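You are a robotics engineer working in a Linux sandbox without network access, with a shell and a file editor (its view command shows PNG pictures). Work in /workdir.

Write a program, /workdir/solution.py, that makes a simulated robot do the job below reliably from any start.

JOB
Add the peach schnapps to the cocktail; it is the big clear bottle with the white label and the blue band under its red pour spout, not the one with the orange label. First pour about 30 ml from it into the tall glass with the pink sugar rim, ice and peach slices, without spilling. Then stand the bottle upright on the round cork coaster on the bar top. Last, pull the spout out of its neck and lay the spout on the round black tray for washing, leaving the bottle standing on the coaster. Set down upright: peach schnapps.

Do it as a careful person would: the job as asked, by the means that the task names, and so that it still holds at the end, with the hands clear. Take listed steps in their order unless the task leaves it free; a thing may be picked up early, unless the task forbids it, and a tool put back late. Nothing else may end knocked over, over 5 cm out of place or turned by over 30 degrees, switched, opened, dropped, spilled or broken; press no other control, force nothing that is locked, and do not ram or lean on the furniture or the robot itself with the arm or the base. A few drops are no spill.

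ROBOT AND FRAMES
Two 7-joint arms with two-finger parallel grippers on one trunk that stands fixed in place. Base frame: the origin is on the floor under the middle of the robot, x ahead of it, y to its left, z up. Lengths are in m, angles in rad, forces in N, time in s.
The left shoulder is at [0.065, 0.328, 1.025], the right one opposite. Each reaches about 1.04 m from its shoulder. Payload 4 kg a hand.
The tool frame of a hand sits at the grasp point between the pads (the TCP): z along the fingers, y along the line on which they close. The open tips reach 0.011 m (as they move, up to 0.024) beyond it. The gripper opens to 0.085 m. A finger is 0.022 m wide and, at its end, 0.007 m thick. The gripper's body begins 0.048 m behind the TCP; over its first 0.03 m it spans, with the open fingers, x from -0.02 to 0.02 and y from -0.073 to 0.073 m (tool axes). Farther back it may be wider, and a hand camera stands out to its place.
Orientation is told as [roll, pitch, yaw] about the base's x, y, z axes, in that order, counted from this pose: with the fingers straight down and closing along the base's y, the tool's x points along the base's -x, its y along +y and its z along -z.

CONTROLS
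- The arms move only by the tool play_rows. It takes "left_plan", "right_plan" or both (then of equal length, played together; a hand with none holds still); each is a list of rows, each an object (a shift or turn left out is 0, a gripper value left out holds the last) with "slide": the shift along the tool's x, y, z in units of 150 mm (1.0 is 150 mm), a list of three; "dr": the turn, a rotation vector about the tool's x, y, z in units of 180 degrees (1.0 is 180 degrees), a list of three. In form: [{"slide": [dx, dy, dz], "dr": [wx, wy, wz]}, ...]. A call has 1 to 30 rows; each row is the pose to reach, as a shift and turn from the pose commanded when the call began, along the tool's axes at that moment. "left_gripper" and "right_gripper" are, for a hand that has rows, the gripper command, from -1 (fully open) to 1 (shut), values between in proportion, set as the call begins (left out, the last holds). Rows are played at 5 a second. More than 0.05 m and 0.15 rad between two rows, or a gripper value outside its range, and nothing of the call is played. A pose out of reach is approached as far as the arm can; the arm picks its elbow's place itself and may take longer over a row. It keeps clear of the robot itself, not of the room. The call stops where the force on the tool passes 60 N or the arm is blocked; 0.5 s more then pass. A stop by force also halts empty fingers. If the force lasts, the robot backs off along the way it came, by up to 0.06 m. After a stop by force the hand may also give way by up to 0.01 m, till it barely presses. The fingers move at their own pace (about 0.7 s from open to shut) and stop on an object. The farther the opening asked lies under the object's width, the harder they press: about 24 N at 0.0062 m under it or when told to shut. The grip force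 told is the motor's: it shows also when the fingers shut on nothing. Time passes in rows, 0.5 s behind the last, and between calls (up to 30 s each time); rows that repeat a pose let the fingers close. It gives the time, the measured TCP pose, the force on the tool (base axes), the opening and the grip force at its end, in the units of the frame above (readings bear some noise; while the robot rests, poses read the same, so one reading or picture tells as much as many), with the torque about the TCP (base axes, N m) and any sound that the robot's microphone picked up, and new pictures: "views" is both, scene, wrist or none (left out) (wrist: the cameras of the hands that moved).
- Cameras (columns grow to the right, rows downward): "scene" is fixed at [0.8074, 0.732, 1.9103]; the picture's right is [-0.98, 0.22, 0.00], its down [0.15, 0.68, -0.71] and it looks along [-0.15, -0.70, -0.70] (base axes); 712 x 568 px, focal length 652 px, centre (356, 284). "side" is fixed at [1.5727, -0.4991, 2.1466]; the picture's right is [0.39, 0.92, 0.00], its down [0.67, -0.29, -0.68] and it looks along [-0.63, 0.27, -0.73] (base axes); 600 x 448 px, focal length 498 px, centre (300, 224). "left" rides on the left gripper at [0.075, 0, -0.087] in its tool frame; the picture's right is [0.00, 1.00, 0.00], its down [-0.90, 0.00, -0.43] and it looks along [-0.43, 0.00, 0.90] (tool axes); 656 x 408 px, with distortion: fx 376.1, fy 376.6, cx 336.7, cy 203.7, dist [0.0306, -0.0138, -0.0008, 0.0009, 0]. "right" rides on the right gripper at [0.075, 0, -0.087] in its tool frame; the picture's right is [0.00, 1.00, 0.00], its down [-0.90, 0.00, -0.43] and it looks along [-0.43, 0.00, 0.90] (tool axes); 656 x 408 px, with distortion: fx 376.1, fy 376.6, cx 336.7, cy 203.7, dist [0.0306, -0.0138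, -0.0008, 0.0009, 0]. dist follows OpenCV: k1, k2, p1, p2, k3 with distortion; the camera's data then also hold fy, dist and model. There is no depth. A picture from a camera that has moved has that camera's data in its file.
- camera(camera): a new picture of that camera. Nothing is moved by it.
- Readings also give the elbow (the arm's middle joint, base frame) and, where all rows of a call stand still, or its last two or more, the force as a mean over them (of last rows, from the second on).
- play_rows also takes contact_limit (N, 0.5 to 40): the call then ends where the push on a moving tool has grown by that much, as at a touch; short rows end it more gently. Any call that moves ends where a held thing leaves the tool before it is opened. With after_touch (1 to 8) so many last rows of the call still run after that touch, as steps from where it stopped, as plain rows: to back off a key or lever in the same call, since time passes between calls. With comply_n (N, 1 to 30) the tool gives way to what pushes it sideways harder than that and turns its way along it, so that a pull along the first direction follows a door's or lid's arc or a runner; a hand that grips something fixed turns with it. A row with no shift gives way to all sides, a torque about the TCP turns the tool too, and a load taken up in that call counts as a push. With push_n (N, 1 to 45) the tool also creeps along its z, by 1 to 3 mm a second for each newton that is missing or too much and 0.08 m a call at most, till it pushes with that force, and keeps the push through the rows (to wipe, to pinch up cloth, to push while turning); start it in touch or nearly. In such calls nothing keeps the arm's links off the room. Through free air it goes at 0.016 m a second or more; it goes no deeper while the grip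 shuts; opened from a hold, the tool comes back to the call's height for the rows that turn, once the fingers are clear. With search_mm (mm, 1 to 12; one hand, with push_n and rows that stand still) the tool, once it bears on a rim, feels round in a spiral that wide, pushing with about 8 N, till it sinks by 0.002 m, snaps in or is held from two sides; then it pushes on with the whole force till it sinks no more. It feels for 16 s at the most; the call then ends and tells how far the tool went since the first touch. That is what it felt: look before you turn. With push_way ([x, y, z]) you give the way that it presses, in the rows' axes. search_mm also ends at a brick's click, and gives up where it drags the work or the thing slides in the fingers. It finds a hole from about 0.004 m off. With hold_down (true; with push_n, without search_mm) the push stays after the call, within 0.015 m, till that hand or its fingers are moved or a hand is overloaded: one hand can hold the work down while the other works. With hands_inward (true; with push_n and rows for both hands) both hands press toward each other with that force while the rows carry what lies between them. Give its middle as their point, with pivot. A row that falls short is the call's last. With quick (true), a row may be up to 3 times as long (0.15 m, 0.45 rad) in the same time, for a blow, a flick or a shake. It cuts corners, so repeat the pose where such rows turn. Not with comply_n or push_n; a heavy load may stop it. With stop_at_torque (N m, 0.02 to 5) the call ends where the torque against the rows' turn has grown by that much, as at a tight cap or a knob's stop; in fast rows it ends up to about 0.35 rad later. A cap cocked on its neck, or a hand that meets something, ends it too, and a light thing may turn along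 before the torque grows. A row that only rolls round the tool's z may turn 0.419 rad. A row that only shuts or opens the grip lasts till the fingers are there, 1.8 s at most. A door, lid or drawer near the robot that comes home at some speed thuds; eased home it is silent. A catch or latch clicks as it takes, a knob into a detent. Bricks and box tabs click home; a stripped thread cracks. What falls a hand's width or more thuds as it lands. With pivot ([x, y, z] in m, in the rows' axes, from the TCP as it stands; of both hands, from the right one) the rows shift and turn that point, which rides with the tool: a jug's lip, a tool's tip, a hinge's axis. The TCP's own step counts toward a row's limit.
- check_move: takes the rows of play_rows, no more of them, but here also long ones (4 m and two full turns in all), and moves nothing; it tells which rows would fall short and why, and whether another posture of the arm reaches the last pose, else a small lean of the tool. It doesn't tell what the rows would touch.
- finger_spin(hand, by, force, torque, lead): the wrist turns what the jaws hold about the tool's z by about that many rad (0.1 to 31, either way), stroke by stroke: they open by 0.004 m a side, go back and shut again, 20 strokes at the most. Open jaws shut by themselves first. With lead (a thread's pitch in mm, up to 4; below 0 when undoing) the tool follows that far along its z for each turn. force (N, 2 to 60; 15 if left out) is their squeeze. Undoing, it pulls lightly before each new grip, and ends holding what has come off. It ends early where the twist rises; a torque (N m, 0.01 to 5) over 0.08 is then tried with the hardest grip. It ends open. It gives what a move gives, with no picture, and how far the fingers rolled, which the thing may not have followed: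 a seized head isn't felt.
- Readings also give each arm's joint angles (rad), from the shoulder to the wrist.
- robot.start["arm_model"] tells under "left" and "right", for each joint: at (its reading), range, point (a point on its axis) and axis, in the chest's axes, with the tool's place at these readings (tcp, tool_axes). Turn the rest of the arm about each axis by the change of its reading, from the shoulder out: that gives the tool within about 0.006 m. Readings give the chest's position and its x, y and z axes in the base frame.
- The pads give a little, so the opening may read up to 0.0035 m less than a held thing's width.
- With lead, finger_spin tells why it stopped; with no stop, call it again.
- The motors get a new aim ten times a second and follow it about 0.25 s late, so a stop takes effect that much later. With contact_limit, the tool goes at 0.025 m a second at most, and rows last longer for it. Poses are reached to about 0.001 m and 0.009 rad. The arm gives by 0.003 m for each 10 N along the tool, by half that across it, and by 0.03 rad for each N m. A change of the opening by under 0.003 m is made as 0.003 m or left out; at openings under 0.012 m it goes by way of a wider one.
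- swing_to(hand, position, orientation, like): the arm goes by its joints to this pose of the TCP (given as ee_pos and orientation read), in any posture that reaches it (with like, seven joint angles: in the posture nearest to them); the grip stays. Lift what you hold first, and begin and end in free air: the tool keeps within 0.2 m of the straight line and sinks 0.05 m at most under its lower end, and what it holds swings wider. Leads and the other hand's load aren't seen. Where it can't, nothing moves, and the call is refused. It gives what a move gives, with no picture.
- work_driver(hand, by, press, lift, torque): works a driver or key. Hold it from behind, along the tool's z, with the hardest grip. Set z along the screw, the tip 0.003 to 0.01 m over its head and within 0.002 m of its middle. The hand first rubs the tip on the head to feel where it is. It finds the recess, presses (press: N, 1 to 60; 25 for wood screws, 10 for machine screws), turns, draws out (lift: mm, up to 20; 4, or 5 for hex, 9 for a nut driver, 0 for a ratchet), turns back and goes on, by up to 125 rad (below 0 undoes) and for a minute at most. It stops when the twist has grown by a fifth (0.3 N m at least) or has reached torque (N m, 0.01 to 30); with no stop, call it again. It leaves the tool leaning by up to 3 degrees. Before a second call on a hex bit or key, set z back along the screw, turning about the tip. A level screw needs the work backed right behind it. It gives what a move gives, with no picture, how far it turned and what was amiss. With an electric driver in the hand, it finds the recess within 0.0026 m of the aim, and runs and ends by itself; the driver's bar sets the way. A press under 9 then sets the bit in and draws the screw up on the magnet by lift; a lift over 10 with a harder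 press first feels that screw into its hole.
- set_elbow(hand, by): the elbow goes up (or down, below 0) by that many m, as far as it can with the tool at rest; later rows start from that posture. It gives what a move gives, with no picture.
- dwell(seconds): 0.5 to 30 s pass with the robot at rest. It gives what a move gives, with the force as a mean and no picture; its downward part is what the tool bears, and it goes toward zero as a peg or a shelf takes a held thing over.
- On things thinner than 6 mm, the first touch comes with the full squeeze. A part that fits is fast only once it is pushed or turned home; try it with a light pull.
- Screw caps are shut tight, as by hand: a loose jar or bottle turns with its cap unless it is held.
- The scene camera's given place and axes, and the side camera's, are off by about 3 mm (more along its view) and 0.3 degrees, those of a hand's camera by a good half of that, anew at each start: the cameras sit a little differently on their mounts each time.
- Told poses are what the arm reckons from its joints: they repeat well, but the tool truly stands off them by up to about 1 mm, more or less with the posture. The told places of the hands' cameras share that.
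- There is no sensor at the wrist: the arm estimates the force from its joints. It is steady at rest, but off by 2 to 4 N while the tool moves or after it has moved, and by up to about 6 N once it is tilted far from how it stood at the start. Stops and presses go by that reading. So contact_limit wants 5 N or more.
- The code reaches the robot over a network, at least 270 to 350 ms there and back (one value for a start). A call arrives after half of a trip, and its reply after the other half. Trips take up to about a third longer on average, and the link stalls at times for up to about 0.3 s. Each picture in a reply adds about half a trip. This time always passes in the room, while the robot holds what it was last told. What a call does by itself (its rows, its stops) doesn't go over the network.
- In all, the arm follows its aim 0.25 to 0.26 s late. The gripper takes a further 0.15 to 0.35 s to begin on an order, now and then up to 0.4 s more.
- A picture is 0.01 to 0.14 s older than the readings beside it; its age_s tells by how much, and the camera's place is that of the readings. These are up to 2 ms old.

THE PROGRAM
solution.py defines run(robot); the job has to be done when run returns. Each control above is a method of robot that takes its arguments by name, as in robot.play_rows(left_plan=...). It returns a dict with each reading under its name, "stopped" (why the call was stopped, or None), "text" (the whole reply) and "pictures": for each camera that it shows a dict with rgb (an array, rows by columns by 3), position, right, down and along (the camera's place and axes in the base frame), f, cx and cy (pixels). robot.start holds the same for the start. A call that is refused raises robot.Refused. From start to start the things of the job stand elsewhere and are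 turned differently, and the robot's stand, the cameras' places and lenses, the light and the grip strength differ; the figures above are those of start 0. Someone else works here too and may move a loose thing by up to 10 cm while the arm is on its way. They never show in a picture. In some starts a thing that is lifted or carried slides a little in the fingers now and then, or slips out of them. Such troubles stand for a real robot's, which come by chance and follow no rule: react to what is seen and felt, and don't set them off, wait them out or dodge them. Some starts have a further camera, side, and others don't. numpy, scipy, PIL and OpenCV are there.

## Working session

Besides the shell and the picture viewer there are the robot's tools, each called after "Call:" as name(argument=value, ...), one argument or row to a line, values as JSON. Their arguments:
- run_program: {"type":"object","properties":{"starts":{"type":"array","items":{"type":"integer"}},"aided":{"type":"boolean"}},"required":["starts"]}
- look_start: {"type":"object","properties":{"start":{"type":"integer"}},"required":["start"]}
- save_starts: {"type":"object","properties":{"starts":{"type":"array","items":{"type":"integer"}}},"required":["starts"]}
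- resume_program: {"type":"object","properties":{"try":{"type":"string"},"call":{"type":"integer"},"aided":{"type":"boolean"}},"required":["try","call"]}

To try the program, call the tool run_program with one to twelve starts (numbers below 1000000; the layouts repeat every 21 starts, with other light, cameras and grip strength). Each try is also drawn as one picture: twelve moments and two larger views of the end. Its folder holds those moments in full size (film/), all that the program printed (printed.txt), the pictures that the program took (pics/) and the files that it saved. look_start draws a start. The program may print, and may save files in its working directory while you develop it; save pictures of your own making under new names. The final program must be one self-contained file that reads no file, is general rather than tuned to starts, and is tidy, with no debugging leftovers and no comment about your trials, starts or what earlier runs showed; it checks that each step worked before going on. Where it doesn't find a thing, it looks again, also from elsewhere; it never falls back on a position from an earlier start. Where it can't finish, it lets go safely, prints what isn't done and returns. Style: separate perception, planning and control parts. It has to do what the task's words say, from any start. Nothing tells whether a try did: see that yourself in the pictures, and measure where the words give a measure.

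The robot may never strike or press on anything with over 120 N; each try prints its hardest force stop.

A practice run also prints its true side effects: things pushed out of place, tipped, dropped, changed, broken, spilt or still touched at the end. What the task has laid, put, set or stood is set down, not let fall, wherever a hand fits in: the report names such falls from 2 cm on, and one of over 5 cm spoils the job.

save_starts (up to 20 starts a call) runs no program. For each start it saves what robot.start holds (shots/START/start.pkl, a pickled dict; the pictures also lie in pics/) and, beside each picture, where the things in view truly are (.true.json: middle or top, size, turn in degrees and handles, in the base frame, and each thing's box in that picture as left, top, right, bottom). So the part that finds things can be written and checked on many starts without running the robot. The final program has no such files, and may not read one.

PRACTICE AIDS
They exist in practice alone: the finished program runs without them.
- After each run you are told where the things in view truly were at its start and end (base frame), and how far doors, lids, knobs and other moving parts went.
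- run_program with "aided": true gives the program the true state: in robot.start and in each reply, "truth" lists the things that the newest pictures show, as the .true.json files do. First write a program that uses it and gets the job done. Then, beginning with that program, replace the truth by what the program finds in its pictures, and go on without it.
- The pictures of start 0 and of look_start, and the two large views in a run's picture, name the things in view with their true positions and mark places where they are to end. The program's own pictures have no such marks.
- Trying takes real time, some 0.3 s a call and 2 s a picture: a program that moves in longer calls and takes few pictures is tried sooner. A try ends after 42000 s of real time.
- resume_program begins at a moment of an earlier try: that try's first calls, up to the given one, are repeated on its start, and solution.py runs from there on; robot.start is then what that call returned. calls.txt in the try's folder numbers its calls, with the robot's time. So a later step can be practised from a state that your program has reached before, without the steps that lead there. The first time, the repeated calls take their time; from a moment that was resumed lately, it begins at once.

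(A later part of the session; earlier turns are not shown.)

Call:
run_program(
  starts=[42,43,44,45,46,47,48,49,50,51],
)

```text
start 42: the program ran to its end; ended at 234 s after 124 calls; force stops 0; side effects: none; picture: runs/012_start42/film.png
truly, at the start (base frame, m): peach schnapps bottle middle [0.511, -0.035, 1.091], turned -34.0 degrees; sugar-rimmed glass middle [0.694, -0.012, 1.058], turned 90.0 degrees; coaster middle [0.545, 0.209, 0.948], turned 98.0 degrees; round tray middle [0.983, -0.001, 0.957], turned -90.0 degrees; peach vodka bottle middle [0.71, -0.368, 1.088], turned 114.0 degrees; pour spout middle [0.511, -0.035, 1.252], turned -34.0 degrees; pour spout middle [0.71, -0.368, 1.246], turned 114.0 degrees; ice bucket middle [0.785, 0.41, 1.005], turned 90.0 degrees; paper straw middle [0.728, 0.588, 1.053], turned -132.0 degrees; ice cube middle [0.79, 0.424, 1.006], turned 156.0 degrees; ice cube middle [0.674, -0.007, 1.14], turned 84.0 degrees
truly, at the end (base frame, m): peach schnapps bottle middle [0.546, 0.208, 1.097], turned 25.0 degrees; sugar-rimmed glass middle [0.694, -0.012, 1.058], turned 90.0 degrees; coaster middle [0.545, 0.208, 0.948], turned 98.0 degrees; round tray middle [0.983, -0.001, 0.957], turned -90.0 degrees; pour spout middle [0.71, -0.368, 1.246], turned 114.0 degrees; ice cube middle [0.687, 0.001, 1.166], turned 97.0 degrees; ice cube middle [0.701, -0.026, 1.138], turned 88.0 degrees; ice cube middle [0.674, -0.007, 1.139], turned 84.0 degrees; ice cube middle [0.704, 0.003, 1.138], turned 84.0 degrees; twist-off cap middle [0.865, -0.355, 1.171], turned 120.0 degrees; ice cube middle [0.785, 0.36, 1.012], turned 84.0 degrees; plain tall glass middle [0.88, 0.235, 1.058],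 turned 90.0 degrees; peach vodka bottle middle [0.71, -0.368, 1.088], turned 114.0 degrees; ice cube middle [0.822, 0.356, 1.015], turned 123.0 degrees; ice cube middle [0.764, 0.387, 0.993], turned 106.0 degrees; ice cube middle [0.846, 0.39, 1.015], turned 98.0 degrees
truly, parts that move: scored flap turns from 0 (shut) to 80 (open) degrees: 0 at the start, 0 to 0 on the way, 0 at the end; ring pull turns from 0 (shut) to 85 (open) degrees: -0 at the start, -0 to -0 on the way, -0 at the end
Setback in pouring the schnapps: the fingers met something on their way down the bottle.
Done: the schnapps is poured, the bottle stands on the coaster, the spout lies on the tray.

start 43: the program ran to its end; ended at 189 s after 92 calls; force stops 0; side effects: none; picture: runs/012_start43/film.png
truly, at the start (base frame, m): peach schnapps bottle middle [0.556, -0.269, 1.091], turned -121.0 degrees; sugar-rimmed glass middle [0.694, -0.062, 1.058], turned 90.0 degrees; coaster middle [0.5, 0.012, 0.948], turned -144.0 degrees; round tray middle [0.93, -0.06, 0.957], turned 90.0 degrees; pour spout middle [0.556, -0.269, 1.252], turned -121.0 degrees; peach vodka bottle middle [0.71, -0.418, 1.088], turned 114.0 degrees; pour spout middle [0.71, -0.418, 1.246], turned 114.0 degrees; ice cube middle [0.722, 0.362, 0.995], turned 94.0 degrees; ice cube middle [0.741, 0.401, 0.993], turned 103.0 degrees; ice cube middle [0.754, 0.367, 0.994], turned -135.0 degrees; ice cube middle [0.674, -0.057, 1.14], turned 84.0 degrees; ice cube middle [0.764, 0.337, 0.993], turned 106.0 degrees; paper straw middle [0.722, 0.549, 1.053], turned -165.0 degrees; paper straw middle [0.728, 0.538, 1.053], turned -132.0 degrees; ice cube middle [0.701, -0.076, 1.139],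 turned 88.0 degrees; ice cube middle [0.687, -0.049, 1.166], turned 97.0 degrees
truly, at the end (base frame, m): peach schnapps bottle middle [0.501, 0.016, 1.097], turned 20.0 degrees; sugar-rimmed glass middle [0.694, -0.062, 1.058], turned 90.0 degrees; coaster middle [0.5, 0.011, 0.948], turned -144.0 degrees; round tray middle [0.93, -0.06, 0.957], turned 90.0 degrees; pour spout middle [0.71, -0.418, 1.246], turned 114.0 degrees; ice cube middle [0.687, -0.049, 1.166], turned 97.0 degrees; ice cube middle [0.701, -0.076, 1.138], turned 88.0 degrees; twist-off cap middle [0.865, -0.405, 1.171], turned 120.0 degrees; ice cube middle [0.674, -0.057, 1.139], turned 84.0 degrees; ice cube middle [0.704, -0.047, 1.138], turned 85.0 degrees; peach vodka bottle middle [0.71, -0.418, 1.088], turned 114.0 degrees; ice cube middle [0.735, 0.316, 1.001], turned 48.0 degrees; ice cube middle [0.785, 0.31, 1.012], turned 84.0 degrees; ice cube middle [0.761, 0.303, 0.992], turned 108.0 degrees; peach bellini bottle middle [0.865, -0.405, 1.058], turned 120.0 degrees; plain tall glass middle [0.88, 0.185, 1.058], turned 90.0 degrees
truly, parts that move: scored flap turns from 0 (shut) to 80 (open) degrees: 0 at the start, 0 to 0 on the way, 0 at the end; ring pull turns from 0 (shut) to 85 (open) degrees: -0 at the start, -0 to -0 on the way, -0 at the end
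Done: the schnapps is poured, the bottle stands on the coaster, the spout lies on the tray.

start 44: the program ran to its end; ended at 170 s after 79 calls; force stops 0; side effects: none; picture: runs/012_start44/film.png
truly, at the start (base frame, m): peach schnapps bottle middle [0.507, -0.093, 1.091], turned 80.0 degrees; sugar-rimmed glass middle [0.744, 0.038, 1.058], turned 90.0 degrees; coaster middle [0.617, 0.168, 0.948], turned -1.0 degrees; round tray middle [1.033, 0.016, 0.957], turned -93.0 degrees; pour spout middle [0.507, -0.093, 1.252], turned 80.0 degrees; peach vodka bottle middle [0.76, -0.318, 1.088], turned 114.0 degrees; pour spout middle [0.76, -0.318, 1.246], turned 114.0 degrees; ice cube middle [0.772, 0.462, 0.995], turned 94.0 degrees; ice cube middle [0.785, 0.416, 1.001], turned 48.0 degrees; ice cube middle [0.781, 0.43, 0.976], turned 106.0 degrees
truly, at the end (base frame, m): peach schnapps bottle middle [0.615, 0.166, 1.097], turned 50.0 degrees; sugar-rimmed glass middle [0.744, 0.038, 1.058], turned 90.0 degrees; coaster middle [0.617, 0.168, 0.948], turned -1.0 degrees; round tray middle [1.033, 0.016, 0.957], turned -93.0 degrees; pour spout middle [0.76, -0.318, 1.246], turned 114.0 degrees; ice cube middle [0.737, 0.051, 1.166], turned 97.0 degrees; ice cube middle [0.751, 0.024, 1.138], turned 88.0 degrees; ice cube middle [0.754, 0.053, 1.138], turned 84.0 degrees; ice cube middle [0.724, 0.043, 1.14], turned 83.0 degrees; twist-off cap middle [0.915, -0.305, 1.171], turned 120.0 degrees; peach vodka bottle middle [0.76, -0.318, 1.088], turned 114.0 degrees; plain tall glass middle [0.93, 0.285, 1.058], turned 90.0 degrees; ice cube middle [0.785, 0.416, 1.001], turned 48.0 degrees; ice cube middle [0.835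, 0.41, 1.012], turned 84.0 degrees; ice cube middle [0.811, 0.403, 0.992], turned 108.0 degrees; ice cube middle [0.872, 0.406, 1.015], turned 123.0 degrees
truly, parts that move: scored flap turns from 0 (shut) to 80 (open) degrees: 0 at the start, 0 to 0 on the way, 0 at the end; ring pull turns from 0 (shut) to 85 (open) degrees: -0 at the start, -0 to -0 on the way, -0 at the end
Done: the schnapps is poured, the bottle stands on the coaster, the spout lies on the tray.

start 45: the program ran to its end; ended at 184 s after 85 calls; force stops 0; side effects: none; picture: runs/012_start45/film.png
truly, at the start (base frame, m): peach schnapps bottle middle [0.608, -0.294, 1.091], turned -77.0 degrees; sugar-rimmed glass middle [0.694, -0.062, 1.058], turned 90.0 degrees; coaster middle [0.522, -0.071, 0.948], turned 134.0 degrees; round tray middle [1.003, -0.068, 0.957], turned 5.0 degrees; pour spout middle [0.608, -0.294, 1.252], turned -77.0 degrees; peach vodka bottle middle [0.71, -0.418, 1.088], turned 114.0 degrees; pour spout middle [0.71, -0.418, 1.246], turned 114.0 degrees; ice cube middle [0.722, 0.362, 0.995], turned 94.0 degrees; ice cube middle [0.735, 0.316, 1.001], turned 48.0 degrees; ice cube middle [0.741, 0.401, 0.993], turned 103.0 degrees; ice cube middle [0.754, 0.367, 0.994], turned -135.0 degrees; ice cube middle [0.761, 0.303, 0.992], turned 108.0 degrees; ice cube middle [0.764, 0.337, 0.993], turned 106.0 degrees; paper straw middle [0.728, 0.538, 1.053], turned -132.0 degrees; ice cube middle [0.701, -0.076, 1.139], turned 88.0 degrees; paper straw middle [0.72, 0.563, 1.053], turned 166.0 degrees
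truly, at the end (base frame, m): peach schnapps bottle middle [0.52, -0.071, 1.097], turned 16.0 degrees; sugar-rimmed glass middle [0.694, -0.062, 1.058], turned 90.0 degrees; coaster middle [0.522, -0.072, 0.948], turned 134.0 degrees; round tray middle [1.003, -0.068, 0.957], turned 5.0 degrees; pour spout middle [0.71, -0.418, 1.246], turned 114.0 degrees; ice cube middle [0.687, -0.049, 1.166], turned 97.0 degrees; ice cube middle [0.701, -0.076, 1.138], turned 88.0 degrees; twist-off cap middle [0.865, -0.405, 1.171], turned 120.0 degrees; plain tall glass middle [0.88, 0.185, 1.058], turned 90.0 degrees; ice cube middle [0.785, 0.31, 1.012], turned 84.0 degrees; ice cube middle [0.735, 0.316, 1.001], turned 48.0 degrees; ice cube middle [0.822, 0.306, 1.015], turned 123.0 degrees; ice cube middle [0.761, 0.303, 0.992], turned 108.0 degrees; peach vodka bottle middle [0.71, -0.418, 1.088], turned 114.0 degrees; ice cube middle [0.764, 0.337, 0.993], turned 106.0 degrees; ice cube middle [0.722, 0.362, 0.995], turned 94.0 degrees
truly, parts that move: scored flap turns from 0 (shut) to 80 (open) degrees: 0 at the start, 0 to 0 on the way, 0 at the end; ring pull turns from 0 (shut) to 85 (open) degrees: -0 at the start, -0 to -0 on the way, -0 at the end
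Done: the schnapps is poured, the bottle stands on the coaster, the spout lies on the tray.

start 46: the program ran to its end; ended at 171 s after 84 calls; force stops 0; side effects: none; picture: runs/012_start46/film.png
truly, at the start (base frame, m): peach schnapps bottle middle [0.534, -0.259, 1.091], turned -31.0 degrees; sugar-rimmed glass middle [0.694, -0.012, 1.058], turned 90.0 degrees; coaster middle [0.464, 0.142, 0.948], turned 123.0 degrees; round tray middle [0.93, -0.01, 0.957], turned 90.0 degrees; pour spout middle [0.534, -0.259, 1.252], turned -31.0 degrees; peach vodka bottle middle [0.71, -0.368, 1.088], turned 114.0 degrees; pour spout middle [0.71, -0.368, 1.246], turned 114.0 degrees; ice cube middle [0.722, 0.412, 0.995], turned 94.0 degrees; ice cube middle [0.735, 0.366, 1.001], turned 48.0 degrees; ice cube middle [0.741, 0.451, 0.993], turned 103.0 degrees; ice cube middle [0.754, 0.417, 0.994], turned -135.0 degrees; ice cube middle [0.764, 0.387, 0.993], turned 106.0 degrees; ice cube middle [0.775, 0.446, 0.989], turned 149.0 degrees; ice bucket middle [0.785, 0.41, 1.005], turned 90.0 degrees; paper straw middle [0.728, 0.588, 1.053], turned -132.0 degrees; ice cube middle [0.79, 0.424, 1.006], turned 156.0 degrees
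truly, at the end (base frame, m): peach schnapps bottle middle [0.464, 0.142, 1.097], turned 32.0 degrees; sugar-rimmed glass middle [0.694, -0.012, 1.058], turned 90.0 degrees; coaster middle [0.465, 0.142, 0.948], turned 123.0 degrees; round tray middle [0.93, -0.01, 0.957], turned 90.0 degrees; pour spout middle [0.71, -0.368, 1.246], turned 114.0 degrees; ice cube middle [0.687, 0.001, 1.166], turned 97.0 degrees; ice cube middle [0.701, -0.026, 1.138], turned 88.0 degrees; ice cube middle [0.674, -0.007, 1.139], turned 84.0 degrees; ice cube middle [0.704, 0.003, 1.138], turned 85.0 degrees; twist-off cap middle [0.865, -0.355, 1.171], turned 120.0 degrees; ice cube middle [0.785, 0.36, 1.012], turned 84.0 degrees; ice cube middle [0.735, 0.366, 1.001], turned 48.0 degrees; ice cube middle [0.822, 0.356, 1.015], turned 123.0 degrees; ice cube middle [0.722, 0.412, 0.995], turned 94.0 degrees; peach vodka bottle middle [0.71, -0.368, 1.088], turned 114.0 degrees; ice cube middle [0.764, 0.387, 0.993], turned 106.0 degrees
truly, parts that move: scored flap turns from 0 (shut) to 80 (open) degrees: 0 at the start, 0 to 0 on the way, 0 at the end; ring pull turns from 0 (shut) to 85 (open) degrees: -0 at the start, -0 to -0 on the way, -0 at the end
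Done: the schnapps is poured, the bottle stands on the coaster, the spout lies on the tray.

start 47: the program ran to its end; ended at 173 s after 84 calls; force stops 0; side effects: none; picture: runs/012_start47/film.png
truly, at the start (base frame, m): peach schnapps bottle middle [0.623, -0.106, 1.091], turned -12.0 degrees; sugar-rimmed glass middle [0.694, 0.038, 1.058], turned 90.0 degrees; coaster middle [0.486, 0.153, 0.948], turned -92.0 degrees; round tray middle [0.988, 0.024, 0.957], turned -94.0 degrees; peach vodka bottle middle [0.71, -0.318, 1.088], turned 114.0 degrees; pour spout middle [0.71, -0.318, 1.246], turned 114.0 degrees; pour spout middle [0.623, -0.106, 1.252], turned -12.0 degrees; ice cube middle [0.735, 0.416, 1.001], turned 48.0 degrees; ice cube middle [0.722, 0.462, 0.995], turned 94.0 degrees; ice cube middle [0.761, 0.403, 0.992], turned 108.0 degrees; ice cube middle [0.674, 0.043, 1.14], turned 84.0 degrees; ice cube middle [0.687, 0.051, 1.166], turned 97.0 degrees; ice cube middle [0.741, 0.501, 0.993], turned 103.0 degrees; ice cube middle [0.754, 0.467, 0.994], turned -135.0 degrees; ice cube middle [0.764, 0.437, 0.993], turned 106.0 degrees; ice cube middle [0.704, 0.053, 1.139], turned 84.0 degrees
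truly, at the end (base frame, m): peach schnapps bottle middle [0.486, 0.155, 1.097], turned 16.0 degrees; sugar-rimmed glass middle [0.694, 0.038, 1.058], turned 90.0 degrees; coaster middle [0.486, 0.153, 0.948], turned -92.0 degrees; round tray middle [0.988, 0.024, 0.957], turned -94.0 degrees; pour spout middle [0.71, -0.318, 1.246], turned 114.0 degrees; ice cube middle [0.687, 0.051, 1.166], turned 97.0 degrees; ice cube middle [0.701, 0.024, 1.138], turned 88.0 degrees; ice cube middle [0.704, 0.053, 1.138], turned 84.0 degrees; ice cube middle [0.674, 0.043, 1.14], turned 84.0 degrees; twist-off cap middle [0.865, -0.305, 1.171], turned 120.0 degrees; peach vodka bottle middle [0.71, -0.318, 1.088], turned 114.0 degrees; plain tall glass middle [0.88, 0.285, 1.058], turned 90.0 degrees; ice cube middle [0.735, 0.416, 1.001], turned 48.0 degrees; ice cube middle [0.785, 0.41, 1.012], turned 84.0 degrees; ice cube middle [0.761, 0.403, 0.992], turned 108.0 degrees; peach bellini bottle middle [0.865, -0.305, 1.058], turned 120.0 degrees
truly, parts that move: scored flap turns from 0 (shut) to 80 (open) degrees: 0 at the start, 0 to 0 on the way, 0 at the end; ring pull turns from 0 (shut) to 85 (open) degrees: -0 at the start, -0 to -0 on the way, -0 at the end
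Done: the schnapps is poured, the bottle stands on the coaster, the spout lies on the tray.

start 48: the program ran to its end; ended at 210 s after 111 calls; force stops 0; side effects: none; picture: runs/012_start48/film.png
truly, at the start (base frame, m): peach schnapps bottle middle [0.496, 0.027, 1.091], turned 64.0 degrees; sugar-rimmed glass middle [0.694, -0.012, 1.058], turned 90.0 degrees; coaster middle [0.532, 0.184, 0.948], turned -157.0 degrees; round tray middle [0.963, -0.02, 0.957], turned -9.0 degrees; peach vodka bottle middle [0.71, -0.368, 1.088], turned 114.0 degrees; pour spout middle [0.496, 0.027, 1.252], turned 64.0 degrees; pour spout middle [0.71, -0.368, 1.246], turned 114.0 degrees; ice cube middle [0.722, 0.412, 0.995], turned 94.0 degrees; ice cube middle [0.735, 0.366, 1.001], turned 48.0 degrees; ice cube middle [0.731, 0.38, 0.976], turned 106.0 degrees; ice cube middle [0.741, 0.451, 0.993], turned 103.0 degrees; ice cube middle [0.761, 0.353, 0.992], turned 108.0 degrees; ice cube middle [0.754, 0.417, 0.994], turned -135.0 degrees; ice cube middle [0.764, 0.387, 0.993], turned 106.0 degrees; ice cube middle [0.785, 0.36, 1.012], turned 84.0 degrees; ice cube middle [0.775, 0.446, 0.989], turned 149.0 degrees
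truly, at the end (base frame, m): peach schnapps bottle middle [0.533, 0.187, 1.097], turned 33.0 degrees; sugar-rimmed glass middle [0.694, -0.012, 1.058], turned 90.0 degrees; coaster middle [0.533, 0.184, 0.948], turned -157.0 degrees; round tray middle [0.963, -0.02, 0.957], turned -9.0 degrees; pour spout middle [0.71, -0.368, 1.246], turned 114.0 degrees; ice cube middle [0.687, 0.001, 1.166], turned 97.0 degrees; ice cube middle [0.701, -0.026, 1.138], turned 88.0 degrees; ice cube middle [0.674, -0.007, 1.14], turned 84.0 degrees; ice cube middle [0.704, 0.003, 1.138], turned 84.0 degrees; twist-off cap middle [0.865, -0.355, 1.171], turned 120.0 degrees; peach vodka bottle middle [0.71, -0.368, 1.088], turned 114.0 degrees; ice cube middle [0.735, 0.366, 1.001], turned 48.0 degrees; ice cube middle [0.785, 0.36, 1.012], turned 84.0 degrees; plain tall glass middle [0.88, 0.235, 1.058], turned 90.0 degrees; ice cube middle [0.761, 0.353, 0.992], turned 108.0 degrees; ice cube middle [0.822, 0.356, 1.015], turned 123.0 degrees
truly, parts that move: scored flap turns from 0 (shut) to 80 (open) degrees: 0 at the start, 0 to 0 on the way, 0 at the end; ring pull turns from 0 (shut) to 85 (open) degrees: -0 at the start, -0 to -0 on the way, -0 at the end
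Done: the schnapps is poured, the bottle stands on the coaster, the spout lies on the tray.

start 49: the program ran to its end; ended at 177 s after 86 calls; force stops 0; side effects: none; picture: runs/012_start49/film.png
truly, at the start (base frame, m): peach schnapps bottle middle [0.588, -0.193, 1.091], turned -59.0 degrees; sugar-rimmed glass middle [0.644, -0.012, 1.058], turned 90.0 degrees; coaster middle [0.54, 0.158, 0.948], turned 133.0 degrees; round tray middle [1.046, -0.012, 0.957], turned -95.0 degrees; pour spout middle [0.588, -0.193, 1.252], turned -59.0 degrees; peach vodka bottle middle [0.66, -0.368, 1.088], turned 114.0 degrees; pour spout middle [0.66, -0.368, 1.246], turned 114.0 degrees; ice cube middle [0.672, 0.412, 0.995], turned 94.0 degrees; ice cube middle [0.685, 0.366, 1.001], turned 48.0 degrees; ice cube middle [0.691, 0.451, 0.993], turned 103.0 degrees; ice cube middle [0.711, 0.353, 0.992], turned 108.0 degrees; ice cube middle [0.704, 0.417, 0.994], turned -135.0 degrees; ice cube middle [0.714, 0.387, 0.993], turned 106.0 degrees; ice cube middle [0.735, 0.36, 1.012], turned 84.0 degrees; ice cube middle [0.725, 0.446, 0.989], turned 149.0 degrees; ice bucket middle [0.735, 0.41, 1.005], turned 90.0 degrees
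truly, at the end (base frame, m): peach schnapps bottle middle [0.54, 0.159, 1.097], turned 10.0 degrees; sugar-rimmed glass middle [0.644, -0.012, 1.058], turned 90.0 degrees; coaster middle [0.54, 0.158, 0.948], turned 133.0 degrees; round tray middle [1.046, -0.012, 0.957], turned -95.0 degrees; pour spout middle [0.66, -0.368, 1.246], turned 114.0 degrees; ice cube middle [0.637, 0.001, 1.166], turned 97.0 degrees; ice cube middle [0.651, -0.026, 1.138], turned 88.0 degrees; twist-off cap middle [0.815, -0.355, 1.171], turned 120.0 degrees; ice cube middle [0.654, 0.003, 1.138], turned 85.0 degrees; plain tall glass middle [0.83, 0.235, 1.058], turned 90.0 degrees; ice cube middle [0.772, 0.356, 1.015], turned 123.0 degrees; ice cube middle [0.735, 0.36, 1.012], turned 84.0 degrees; ice cube middle [0.685, 0.366, 1.001], turned 48.0 degrees; ice cube middle [0.796, 0.39, 1.015], turned 98.0 degrees; ice cube middle [0.711, 0.353, 0.992], turned 108.0 degrees; scored flap middle [0.9, -0.262, 1.04], turned to 0.0 degrees (shut 0.0, open 80.0)
truly, parts that move: scored flap turns from 0 (shut) to 80 (open) degrees: 0 at the start, 0 to 0 on the way, 0 at the end; ring pull turns from 0 (shut) to 85 (open) degrees: -0 at the start, -0 to -0 on the way, -0 at the end
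Done: the schnapps is poured, the bottle stands on the coaster, the spout lies on the tray.

start 50: the program ran to its end; ended at 165 s after 79 calls; force stops 0; side effects: none; picture: runs/012_start50/film.png
truly, at the start (base frame, m): peach schnapps bottle middle [0.62, -0.21, 1.091], turned 52.0 degrees; sugar-rimmed glass middle [0.694, -0.012, 1.058], turned 90.0 degrees; coaster middle [0.508, 0.104, 0.948], turned 159.0 degrees; round tray middle [1.101, -0.006, 0.957], turned -94.0 degrees; pour spout middle [0.62, -0.21, 1.252], turned 52.0 degrees; peach vodka bottle middle [0.71, -0.368, 1.088], turned 114.0 degrees; pour spout middle [0.71, -0.368, 1.246], turned 114.0 degrees; ice cube middle [0.722, 0.412, 0.995], turned 94.0 degrees; ice cube middle [0.741, 0.451, 0.993], turned 103.0 degrees; ice cube middle [0.761, 0.353, 0.992], turned 108.0 degrees; ice cube middle [0.754, 0.417, 0.994], turned -135.0 degrees; ice cube middle [0.764, 0.387, 0.993], turned 106.0 degrees; ice cube middle [0.785, 0.36, 1.012], turned 84.0 degrees; ice cube middle [0.775, 0.446, 0.989], turned 149.0 degrees; ice bucket middle [0.785, 0.41, 1.005], turned 90.0 degrees; paper straw middle [0.728, 0.588, 1.053], turned -132.0 degrees
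truly, at the end (base frame, m): peach schnapps bottle middle [0.506, 0.107, 1.097], turned 27.0 degrees; sugar-rimmed glass middle [0.694, -0.012, 1.058], turned 90.0 degrees; coaster middle [0.508, 0.104, 0.948], turned 160.0 degrees; round tray middle [1.101, -0.006, 0.957], turned -94.0 degrees; pour spout middle [1.028, 0.011, 0.96], turned 21.0 degrees; scored flap middle [0.95, -0.262, 1.04], turned to 0.0 degrees (shut 0.0, open 80.0); ice cube middle [0.701, -0.026, 1.138], turned 88.0 degrees; ice cube middle [0.704, 0.003, 1.138], turned 85.0 degrees; ring pull middle [0.958, -0.283, 1.042], turned to -0.0 degrees (shut 0.0, open 85.0); ice cube middle [0.687, 0.001, 1.166], turned 97.0 degrees; lemon-lime soda can middle [0.955, -0.275, 0.994], turned 110.0 degrees; plain tall glass middle [0.88, 0.235, 1.058], turned 90.0 degrees; twist-off cap middle [0.865, -0.355, 1.171], turned 120.0 degrees; peach bellini bottle middle [0.865, -0.355, 1.058], turned 120.0 degrees; ice cube middle [0.822, 0.356, 1.015], turned 123.0 degrees; ice cube middle [0.785, 0.36, 1.012], turned 84.0 degrees
truly, parts that move: scored flap turns from 0 (shut) to 80 (open) degrees: 0 at the start, 0 to 0 on the way, 0 at the end; ring pull turns from 0 (shut) to 85 (open) degrees: -0 at the start, -0 to -0 on the way, -0 at the end
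Setback in laying the spout on the tray: the right fingers have closed on nothing.
Setback in freeing the hands: the right arm did not get where it should: it fell short.
Done: the schnapps is poured, the bottle stands on the coaster, the spout lies on the tray.

start 51: the program ran to its end; ended at 184 s after 91 calls; force stops 0; side effects: none; picture: runs/012_start51/film.png
truly, at the start (base frame, m): peach schnapps bottle middle [0.671, -0.225, 1.091], turned -83.0 degrees; sugar-rimmed glass middle [0.744, -0.062, 1.058], turned 90.0 degrees; coaster middle [0.535, -0.072, 0.948], turned -56.0 degrees; round tray middle [0.98, -0.06, 0.957], turned 90.0 degrees; pour spout middle [0.671, -0.225, 1.252], turned -83.0 degrees; peach vodka bottle middle [0.76, -0.418, 1.088], turned 114.0 degrees; pour spout middle [0.76, -0.418, 1.246], turned 114.0 degrees; ice cube middle [0.772, 0.362, 0.995], turned 94.0 degrees; ice cube middle [0.785, 0.316, 1.001], turned 48.0 degrees; ice cube middle [0.781, 0.33, 0.976], turned 106.0 degrees
truly, at the end (base frame, m): peach schnapps bottle middle [0.532, -0.074, 1.097], turned 9.0 degrees; sugar-rimmed glass middle [0.744, -0.062, 1.058], turned 90.0 degrees; coaster middle [0.535, -0.072, 0.948], turned -56.0 degrees; round tray middle [0.98, -0.06, 0.957], turned 90.0 degrees; ice cube middle [0.751, -0.076, 1.138], turned 88.0 degrees; ice cube middle [0.754, -0.047, 1.138], turned 84.0 degrees; ice cube middle [0.737, -0.049, 1.166], turned 97.0 degrees; twist-off cap middle [0.915, -0.405, 1.171], turned 120.0 degrees; scored flap middle [1.0, -0.312, 1.04], turned to 0.0 degrees (shut 0.0, open 80.0); ring pull middle [1.008, -0.333, 1.042], turned to -0.0 degrees (shut 0.0, open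 85.0); lemon-lime soda can middle [1.005, -0.325, 0.994], turned 110.0 degrees; pour spout middle [0.76, -0.418, 1.246], turned 114.0 degrees; pour spout middle [1.055, -0.091, 0.96], turned 100.0 degrees; peach bellini bottle middle [0.915, -0.405, 1.058], turned 120.0 degrees; peach vodka bottle middle [0.76, -0.418, 1.088], turned 114.0 degrees; spirit measure middle [1.085, -0.435, 0.989], turned 90.0 degrees
truly, parts that move: scored flap turns from 0 (shut) to 80 (open) degrees: 0 at the start, 0 to 0 on the way, 0 at the end; ring pull turns from 0 (shut) to 85 (open) degrees: -0 at the start, -0 to -0 on the way, -0 at the end
Setback in laying the spout on the tray: the right fingers have closed on nothing.
Setback in freeing the hands: the right arm did not get where it should: it fell short.
Done: the schnapps is poured, the bottle stands on the coaster, the spout lies on the tray.
```

```bash
cd /workdir; tail -32 runs/012_start50/log.txt | cut -c1-260; echo; tail -26 runs/012_start51/log.txt | cut -c1-260
```

```text
53 play_ l 1 t 111.9 [0.5047, 0.1076, 1.0721] q [-0.95, 1.06, -1.2, 2.16, 1.64, -0.6, -0.29] e 1.2361 F [3.5, 2.4, 4.6] o 0.0851 0.1   
54 play_ l 4 t 114.0 [0.5047, 0.1078, 1.0722] q [-0.95, 1.06, -1.2, 2.16, 1.64, -0.6, -0.3] e 1.2361 F [2.8, 2.4, 4.8] o 0.0759 32.7   
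55 swing r 0 t 116.0 [0.4942, -0.0177, 1.405] q [-0.63, 0.58, -1.52, 1.04, -0.28, 1.16, 0.89] e 1.3809 F [0.9, 1.8, 2.2] o 0.0851 0.1  [-0.64, 0.58, -1.54, 1.05, -0.27, 1.15, 0.88] 
56 play_ r 5 t 118.7 [0.4467, -0.0125, 1.4044] q [-1.18, 0.59, -2.08, 1.8, -0.68, 0.2, 1.19] e 1.3769 F [1.0, 1.5, 3.1] o 0.0851 0.0   
57 play_ r 5 t 121.3 [0.4483, -0.014, 1.2472] q [-0.87, 0.98, -1.96, 2.2, -0.44, -0.3, 1.32] e 1.264 F [-0.5, 1.2, 1.8] o 0.0851 0.1   
58 cam right
  > fit_held_bottle [-0.1207, 0.0, 0.001] axis [1.0, -0.0002, -0.008] spout [-0.0014, -0.9883, -0.1526]
59 play_ r 7 t 124.4 [0.5018, 0.1057, 1.2471] q [-0.44, 0.97, -1.74, 1.96, -0.43, -0.41, 1.37] e 1.2661 F [1.7, 2.6, 1.8] o 0.0851 0.1   
60 play_ r 4 t 127.0 [0.5033, 0.1048, 1.2474] q [-0.44, 0.97, -1.74, 1.95, -0.43, -0.41, 1.37] e 1.2661 F [3.7, 0.8, 1.6] o 0.0299 33.0   
61 play_ r 14 t 130.8 [0.5008, 0.1067, 1.2875] q [-0.48, 0.86, -1.75, 1.88, -0.5, -0.33, 1.34] e 1.3039 F [0.7, 1.3, 2.5] o 0.0299 32.9   
62 cam right
  > shows_band False
63 play_ r 3 t 133.6 [0.5009, 0.1065, 1.3266] q [-0.52, 0.75, -1.74, 1.79, -0.57, -0.21, 1.31] e 1.3371 F [0.1, 2.0, 2.5] o 0.0299 32.8   
64 play_ l 4 t 135.7 [0.5052, 0.1083, 1.072] q [-0.95, 1.06, -1.2, 2.16, 1.65, -0.6, -0.3] e 1.2369 F [4.2, 1.0, 2.5] o 0.0851 0.1   
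65 play_ l 4 t 137.4 [0.4775, 0.1839, 1.0721] q [-1.16, 0.99, -1.12, 2.17, 1.94, -0.77, -0.52] e 1.2601 F [3.9, 0.9, 3.8] o 0.0851 0.1   
66 play_ r 3 t 138.9 [0.5017, 0.1056, 1.4054] q [-0.58, 0.52, -1.65, 1.59, -0.68, 0.07, 1.2] e 1.3941 F [0.7, 2.1, 2.2] o 0.0299 33.0   
67 swing r 0 t 143.4 [0.8095, -0.1272, 1.4046] q [-0.22, 0.5, -0.7, 0.97, -0.04, 0.39, 0.35] e 1.3959 F [1.3, 0.3, 2.0] o 0.0297 32.8  [-0.23, 0.5, -0.71, 0.97, -0.02, 0.39, 0.34] 
68 play_ r 1 t 144.5 [0.8096, -0.1282, 1.4041] q [-0.22, 0.5, -0.7, 0.97, -0.04, 0.39, 0.36] e 1.3959 F [0.7, 1.3, 1.9] o 0.0297 33.1   
69 play_ l 10 t 147.4 [0.4788, 0.1832, 1.4053] q [-1.5, 0.39, -1.51, 1.58, 1.96, -1.21, -1.54] e 1.4161 F [3.6, 1.0, 4.4] o 0.0851 0.2   
70 play_ l 7 t 149.7 [0.7663, 0.2314, 1.3752] q [-0.41, 0.51, -0.64, 0.79, 2.82, -0.94, -2.49] e 1.3939 F [4.0, 0.9, 3.4] o 0.0851 0.1   
71 cam left
  > find_round tray [1.0953, 0.0023, 0.9447]
72 play_ r 17 t 155.4 [0.9694, -0.0441, 1.0401] q [0.07, 1.11, -0.51, 0.78, 0.07, 0.13, 0.41] e 1.2158 F [1.8, 1.7, 2.7] o 0.0297 32.4   
73 cam left
  > find_round tray [1.0919, 0.002, 0.9447]
74 play_ r 3 t 157.5 [0.9862, -0.0356, 1.0052] q [0.09, 1.2, -0.53, 0.68, 0.08, 0.13, 0.44] e 1.1791 F [1.4, 2.0, 2.6] o 0.0 26.1 stopped in row 3 (right hand): the held thing left the tool; the commanded pose is now the measured one  
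75 play_ r 4 t 160.2 [0.9861, -0.0358, 1.0052] q [0.09, 1.2, -0.52, 0.68, 0.08, 0.14, 0.44] e 1.1791 F [1.6, 1.6, 2.6] o 0.0851 0.2   
76 play_ r 12 t 162.5 [0.9846, -0.0361, 1.1847] q [0.23, 1.2, -0.41, 0.02, 0.08, 0.74, 0.34] e 1.1801 F [1.0, 1.1, 2.9] o 0.0851 0.0   
77 play_ r 7 t 163.7 [0.9837, -0.0364, 1.1891] q [0.23, 1.19, -0.41, 0.02, 0.08, 0.74, 0.33] e 1.182 F [0.6, 0.7, 3.4] o 0.0851 0.0   
78 cam right
79 cam left
  > find_lying_spout [1.0296, 0.0161, 0.9557] -163

70 play_ r 5 t 143.7 [0.4621, -0.1848, 1.2493] q [-1.4, 1.09, -2.01, 2.16, -0.29, 0.15, 1.22] e 1.2261 F [-0.2, -2.8, -0.3] o 0.0852 0.0   
71 cam right
  > fit_held_bottle [-0.1239, 0.0, 0.0007] axis [1.0, -0.0013, 0.0007] spout [-0.0014, -0.9991, 0.0427]
72 play_ r 7 t 146.4 [0.5297, -0.0748, 1.2494] q [-0.98, 1.0, -1.85, 2.06, -0.26, -0.13, 1.2] e 1.2579 F [-2.8, -1.9, -0.4] o 0.0852 0.0   
73 play_ r 1 t 147.4 [0.5276, -0.0755, 1.2483] q [-0.98, 1.0, -1.86, 2.06, -0.26, -0.13, 1.2] e 1.2579 F [-1.4, -1.9, 0.0] o 0.0852 0.0   
74 play_ r 4 t 149.8 [0.5281, -0.0759, 1.2488] q [-0.98, 1.0, -1.86, 2.07, -0.26, -0.14, 1.2] e 1.255 F [0.1, -3.0, 0.4] o 0.0296 32.4   
75 play_ r 14 t 153.4 [0.5288, -0.074, 1.2878] q [-1.02, 0.91, -1.89, 1.98, -0.3, -0.04, 1.15] e 1.287 F [-1.5, -3.4, -0.8] o 0.0296 32.2   
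76 cam right
  > shows_band False
77 play_ r 3 t 155.5 [0.529, -0.0747, 1.3286] q [-1.06, 0.83, -1.92, 1.88, -0.33, 0.06, 1.1] e 1.314 F [-0.8, -2.4, 0.7] o 0.0296 31.8   
78 play_ l 4 t 157.5 [0.5309, -0.0707, 1.0759] q [-0.45, 1.14, -1.27, 2.05, 0.75, -0.5, 0.49] e 1.206 F [4.2, -0.6, -0.7] o 0.0852 0.1   
79 play_ l 4 t 159.1 [0.5031, 0.0042, 1.0758] q [-0.69, 1.18, -1.36, 2.19, 0.87, -0.43, 0.45] e 1.191 F [5.6, -2.0, -0.5] o 0.0852 0.1   
80 play_ r 3 t 160.7 [0.5292, -0.0747, 1.4091] q [-1.14, 0.65, -1.93, 1.67, -0.49, 0.28, 1.09] e 1.3631 F [-1.6, -1.1, -1.5] o 0.0296 32.5   
81 swing r 0 t 164.6 [0.7317, -0.257, 1.4081] q [-0.64, 0.52, -1.0, 0.81, -0.16, 0.96, 0.62] e 1.3939 F [-0.3, -2.2, -1.5] o 0.0296 31.9  [-0.65, 0.52, -1.02, 0.81, -0.15, 0.97, 0.62] 
82 play_ r 3 t 166.3 [0.7497, -0.2246, 1.4074] q [-0.35, 0.3, -0.61, 1.08, 0.01, 0.56, 0.16] e 1.4282 F [-1.1, -1.5, 0.4] o 0.0296 31.8   
83 play_ l 10 t 169.1 [0.5027, 0.0045, 1.4084] q [-0.77, 0.89, -2.07, 1.6, 0.64, 0.37, 0.17] e 1.295 F [4.9, -0.5, -1.8] o 0.0852 0.2   
84 play_ l 7 t 171.4 [0.644, 0.175, 1.3793] q [-0.92, 0.57, -1.78, 1.23, 0.63, 0.82, -0.03] e 1.382 F [0.8, -1.0, -1.1] o 0.0852 0.1   
85 cam left
  > find_round tray [0.9702, -0.0556, 0.9479]
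86 play_ r 17 t 176.3 [0.9266, -0.1693, 1.0487] q [0.02, 0.91, -0.32, 0.88, 0.2, 0.44, 0.06] e 1.2861 F [-1.0, -1.0, -1.1] o 0.0 23.5 stopped in row 17 (right hand): the held thing left the tool; the commanded pose is now the measured one  
87 play_ r 4 t 178.8 [0.9266, -0.1694, 1.0487] q [0.02, 0.91, -0.32, 0.88, 0.2, 0.44, 0.06] e 1.286 F [-1.1, -1.0, -0.9] o 0.0852 0.1   
88 play_ r 11 t 181.2 [0.9255, -0.1695, 1.2217] q [0.13, 1.03, -0.32, 0.02, 0.18, 1.15, 0.14] e 1.243 F [-1.5, 0.1, -1.2] o 0.0852 0.0   
89 play_ r 6 t 182.6 [0.9241, -0.1693, 1.227] q [0.13, 1.02, -0.32, 0.02, 0.18, 1.15, 0.14] e 1.246 F [-1.3, 0.1, 0.7] o 0.0852 0.0   
90 cam right
91 cam left
  > find_lying_spout [1.0465, -0.0883, 0.9589] -163
```

View /workdir/runs/012_start50/film.png

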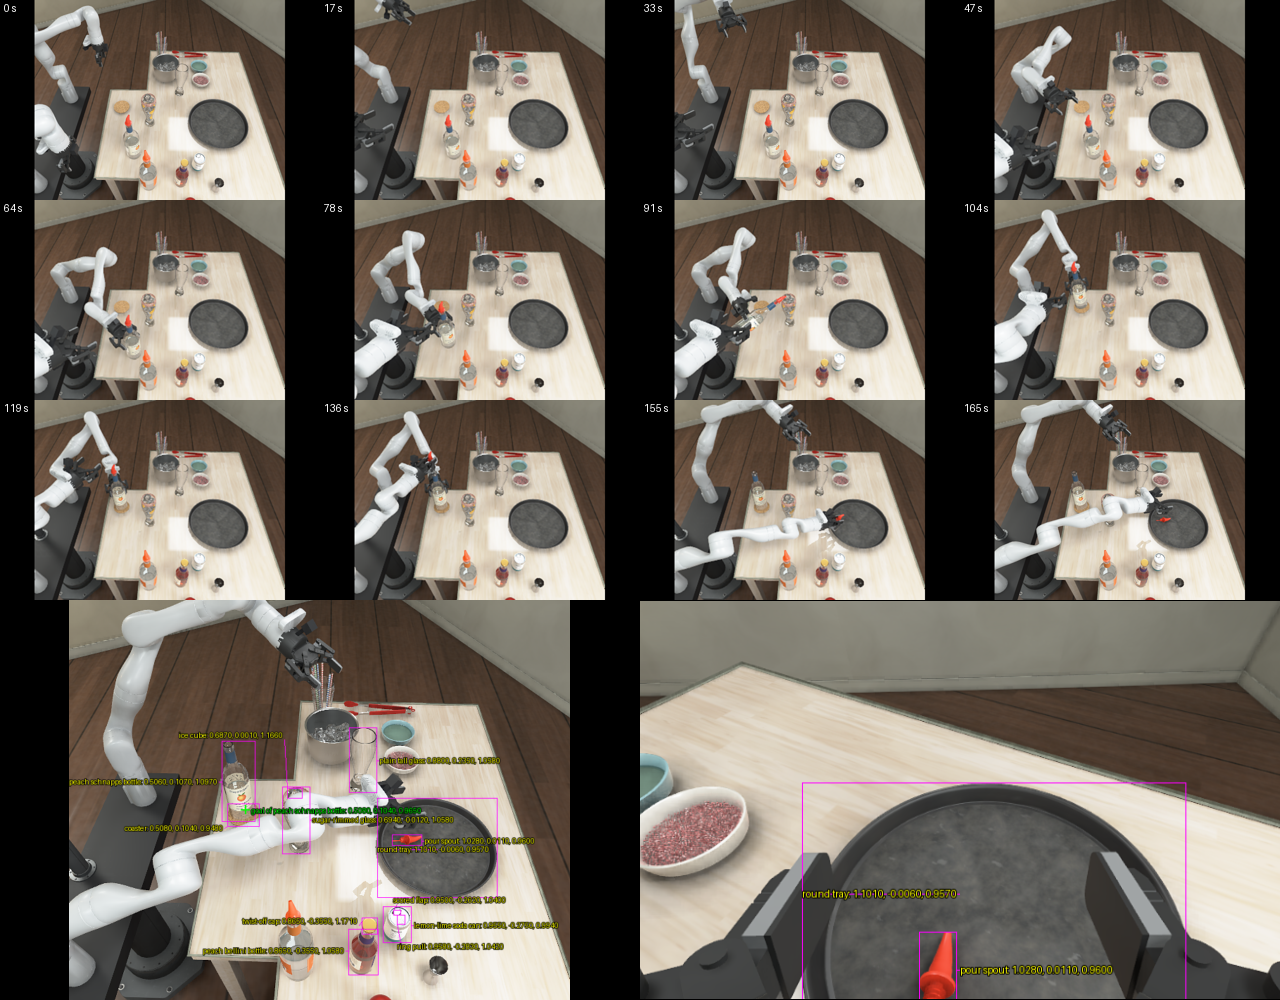

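```bash
cd /workdir && sed -n 8,75p runs/012_start42/log.txt | sed -E 's/ q \[[^]]*\]//' | cut -c1-210
```

```text
8 cam right
9 cam scene
  > find_bottle [0.5091, -0.0349, 0.9471] -29
  > find_other_bottle [0.709, -0.367, 0.9471]
  > find_round glass [0.6932, -0.0114, 0.9471]
  > find_round coaster [0.5457, 0.2068, 0.9471]
  > find_round tray [0.9835, 0.0002, 0.9471]
10 play_ r 4 t 29.2 [0.396, -0.1953, 1.3839] e 1.4059 F [-2.1, 0.0, 0.4] o 0.0852 0.0   
11 swing l 0 t 33.2 [0.4441, 0.0772, 1.4066] e 1.4219 F [-3.5, -0.2, -4.8] o 0.0852 0.1  [-1.44, 0.63, -2.2, 1.85, -0.65, 0.27, 1.13] 
12 set_e l 0 t 35.7 [0.4441, 0.0774, 1.407] e 1.3732 F [-3.2, 1.1, -4.5] o 0.0852 0.0   
13 play_ l 1 t 36.8 [0.4443, 0.0782, 1.4068] e 1.371 F [-3.3, 0.4, -4.3] o 0.0852 0.1   
14 play_ l 5 t 38.7 [0.4429, 0.0776, 1.2406] e 1.2461 F [-4.2, 1.0, -5.0] o 0.0852 0.0   
15 cam left
16 cam right
  > find_round glass [0.6936, -0.0111, 0.9471]
  > track_bottle [0.5091, -0.0329, 0.9466] -25
17 play_ l 5 t 41.7 [0.4844, 0.0097, 1.1992] e 1.2139 F [-3.7, -0.4, -4.3] o 0.0852 0.0   
18 cam left
19 cam right
  > find_round glass [0.6942, -0.0094, 0.9471]
  > track_bottle [0.5091, -0.0327, 0.9462] -19
20 play_ l 3 t 44.2 [0.509, -0.0326, 1.1995] e 1.2121 F [-5.2, 0.9, -4.5] o 0.0852 0.1   
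21 cam left
22 cam right
  > find_round glass [0.6933, -0.0087, 0.9471]
  > track_bottle [0.5091, -0.0323, 0.9466] -41
23 set_e l 0 t 47.8 [0.5088, -0.0322, 1.1997] e 1.296 F [-3.5, 1.0, -3.7] o 0.0852 0.0   
  > plan_stroke [-85.0, -18.9696]
24 play_ l 4 t 49.4 [0.5087, -0.0325, 1.1993] e 1.1379 F [-2.6, 0.2, -4.7] o 0.0852 0.1   
25 play_ l 4 t 51.9 [0.5094, -0.0323, 1.1995] e 1.139 F [-1.5, 0.8, -4.8] o 0.0303 22.6   
26 play_ l 15 t 55.7 [0.5089, -0.0323, 1.1994] e 1.4 F [-1.9, 2.1, -3.9] o 0.0297 22.4   
27 play_ l 4 t 58.3 [0.5089, -0.0329, 1.1992] e 1.4 F [-1.1, 1.3, -3.3] o 0.0852 0.1   
28 cam left
29 cam right
  > track_bottle [0.5078, -0.0326, 0.9468] 21
  > plan_stroke [-65.0, -65.0]
30 play_ l 7 t 61.6 [0.5077, -0.0321, 1.2003] e 1.2781 F [-4.0, 0.1, -3.3] o 0.0852 0.0   
31 play_ l 27 t 67.9 [0.5082, -0.033, 1.0685] e 1.1721 F [-3.6, -0.1, -4.5] o 0.0852 0.0   
32 play_ l 4 t 69.9 [0.5092, -0.0325, 1.069] e 1.172 F [-1.9, 1.5, -3.8] o 0.0768 22.7   
33 dwell l 0 t 71.8 [0.5092, -0.0325, 1.069] e 1.172 F [-1.9, 1.4, -3.8] o 0.0768 23.1   
34 cam left
  > find_level 0.115
35 play_ l 4 t 73.9 [0.5088, -0.0328, 1.0931] e 1.1961 F [-4.1, -0.6, -13.9] o 0.0765 22.9   
36 cam right
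  > fit_held_bottle [-0.1299, 0.0, 0.0002] axis [1.0, 0.0, 0.0004] spout [0.0, -0.9992, 0.0399]
37 play_ l 2 t 75.6 [0.5086, -0.0329, 1.1023] e 1.204 F [-3.1, 0.5, -16.1] o 0.0765 22.8   
38 cam right
  > fit_held_bottle [-0.1292, 0.0, 0.0008] axis [1.0, 0.0, -0.0004] spout [0.0, -1.0, 0.0096]
39 play_ r 3 t 78.4 [0.507, -0.2593, 1.4039] e 1.3961 F [-0.9, -0.5, 0.1] o 0.0852 0.0   
40 cam right
  > find_round glass [0.6933, -0.011, 0.9471]
41 set_e l 0 t 81.1 [0.5077, -0.0331, 1.1022] e 1.298 F [-5.0, -1.0, -14.5] o 0.0765 22.8   
42 play_ l 2 t 82.5 [0.5304, -0.071, 1.1071] e 1.3149 F [-4.7, 1.7, -1.7] o 0.0765 22.5   
43 play_ l 1 t 83.5 [0.5306, -0.0712, 1.1071] e 1.3149 F [-5.8, 2.4, 7.5] o 0.0765 22.1   
44 play_ l 2 t 84.8 [0.5518, -0.1076, 1.1072] e 1.3239 F [-9.1, 5.1, 15.0] o 0.0765 22.6   
45 play_ l 1 t 85.8 [0.5523, -0.108, 1.1072] e 1.3249 F [-10.8, 9.4, 24.8] o 0.0765 22.0   
46 cam right
  > fit_held_bottle [-0.1554, 0.0, -0.0066] axis [0.9989, 0.0, 0.0468] spout [-0.0016, -0.9994, 0.0356]
  > find_round glass [0.6932, -0.0108, 0.9471]
47 play_ l 2 t 87.6 [0.5487, -0.1003, 1.1063] e 1.309 F [-9.0, 7.3, 11.2] o 0.0765 22.3   
48 play_ l 1 t 88.6 [0.5502, -0.1011, 1.1067] e 1.3109 F [-6.4, 4.1, -1.7] o 0.0765 22.8   
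49 play_ l 5 t 90.0 [0.5504, -0.1012, 1.1067] e 1.3109 F [-5.7, 1.3, -10.0] o 0.0765 22.2 stopped in row 3 (left hand): the force on the tool changed by as much as was asked; the commanded pose now lies on the 
50 play_ l 4 t 92.4 [0.5498, -0.1007, 1.1072] e 1.3129 F [-6.8, 2.4, -4.9] o 0.0852 0.0   
51 play_ l 8 t 94.9 [0.5499, -0.1022, 1.0776] e 1.2999 F [-5.3, 1.6, -5.1] o 0.0852 0.2 stopped in row 8 (left hand): the force on the tool changed by as much as was asked; the commanded pose now lies on the ro
52 play_ r 4 t 96.5 [0.5065, -0.2589, 1.4046] e 1.396 F [-1.6, 1.3, 0.6] o 0.0852 0.1   
53 play_ l 4 t 98.2 [0.55, -0.1022, 1.0774] e 1.3002 F [-5.1, 1.6, -5.2] o 0.0852 0.1   
54 play_ l 4 t 99.8 [0.5159, -0.0529, 1.0778] e 1.314 F [-3.7, -0.4, -4.6] o 0.0852 0.0   
55 play_ l 10 t 102.8 [0.5154, -0.0539, 1.4062] e 1.412 F [-3.4, 0.9, -5.5] o 0.0852 0.1   
```

```bash
cd /workdir && for s in 42 43 44 45 46 47 48 49 50 51; do echo "== $s"; grep -E "find_level|find_lying|band_stands|shows_band" runs/012_start$s/log.txt | tr -d '\n' | cut -c1-300; echo;  grep -E "fit_held" runs/012_start$s/log.txt | sed -E 's/.*bottle \[([^,]*),.*axis \[[^,]*,[^,]*, ([^]]*)\].*/\1(\2)/' | tr '\n' ' '; echo; done
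```

```text
== 42
  > find_level 0.115  > find_level 0.1142  > find_level 0.1065  > band_stands_at True  > shows_band False  > find_lying_spout [0.9309, -0.0612, 0.9581] -177

-0.1299(0.0004) -0.1292(-0.0004) -0.1554(0.0468) -0.1221(0.0069) -0.122(0.0026) -0.1231(0.0059) -0.1136(-0.0029) -0.1121(0.0023) -0.1214(-0.0039) 
== 43
  > find_level 0.1322  > find_level 0.118  > band_stands_at True  > shows_band False  > find_lying_spout [0.8744, -0.1085, 0.9557] -146

-0.1191(0.0053) -0.1185(-0.0005) -0.1218(-0.0035) -0.1205(0.0008) -0.1186(0.0071) -0.1184(0.0168) 
== 44
  > find_level 0.1202  > find_level 0.115  > band_stands_at True  > shows_band False  > find_lying_spout [0.9869, -0.0367, 0.9583] -165

-0.1234(0.0037) -0.1251(-0.008) -0.1245(-0.004) -0.1256(-0.0128) -0.1247(-0.0039) -0.1245(0.0002) 
== 45
  > find_level 0.1527  > find_level 0.1485  > band_stands_at True  > shows_band False  > find_lying_spout [0.9586, -0.1253, 0.9583] -178

-0.1252(-0.007) -0.125(-0.004) -0.1251(-0.0047) -0.125(-0.0045) -0.1238(-0.0041) -0.1249(-0.0032) 
== 46
  > find_level 0.1535  > find_level 0.1472  > band_stands_at True  > shows_band False  > find_lying_spout [0.8737, -0.0771, 0.9564] -161

-0.1244(-0.0001) -0.1232(-0.0015) -0.1246(0.0016) -0.1242(-0.0109) -0.1238(-0.0142) -0.1222(-0.0062) 
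== 47
  > find_level 0.1237  > find_level 0.1122  > band_stands_at True  > shows_band False  > find_lying_spout [0.9369, -0.0377, 0.9582] -172

-0.1198(0.0059) -0.12(0.0048) -0.1218(-0.0031) -0.1199(-0.0049) -0.119(0.0068) -0.122(0.0067) 
== 48
  > find_level 0.1267  > find_level 0.1147  > band_stands_at True  > shows_band False  > find_lying_spout [0.927, -0.0829, 0.9575] -176

-0.1194(0.0006) -0.1197(-0.0013) -0.1209(-0.0003) -0.121(-0.0053) -0.1222(-0.0068) -0.1225(-0.0176) 
== 49
  > find_level 0.1407  > find_level 0.1325  > band_stands_at True  > shows_band False  > find_lying_spout [0.9933, -0.0233, 0.9573] -145

-0.125(0.0077) -0.1239(0.0032) -0.1242(0.007) -0.1239(0.0006) -0.1233(-0.001) -0.1216(-0.0029) 
== 50
  > find_level 0.1162  > find_level 0.106  > band_stands_at True  > shows_band False  > find_lying_spout [1.0296, 0.0161, 0.9557] -163

-0.1212(0.0023) -0.1213(-0.001) -0.1233(-0.0038) -0.1208(-0.0022) -0.123(-0.0147) -0.1207(-0.008) 
== 51
  > find_level 0.1577  > find_level 0.1505  > band_stands_at True  > shows_band False  > find_lying_spout [1.0465, -0.0883, 0.9589] -163

-0.1214(0.0083) -0.1233(0.007) -0.1248(0.0049) -0.1249(0.0082) -0.1238(-0.0028) -0.1239(0.0007) 
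```

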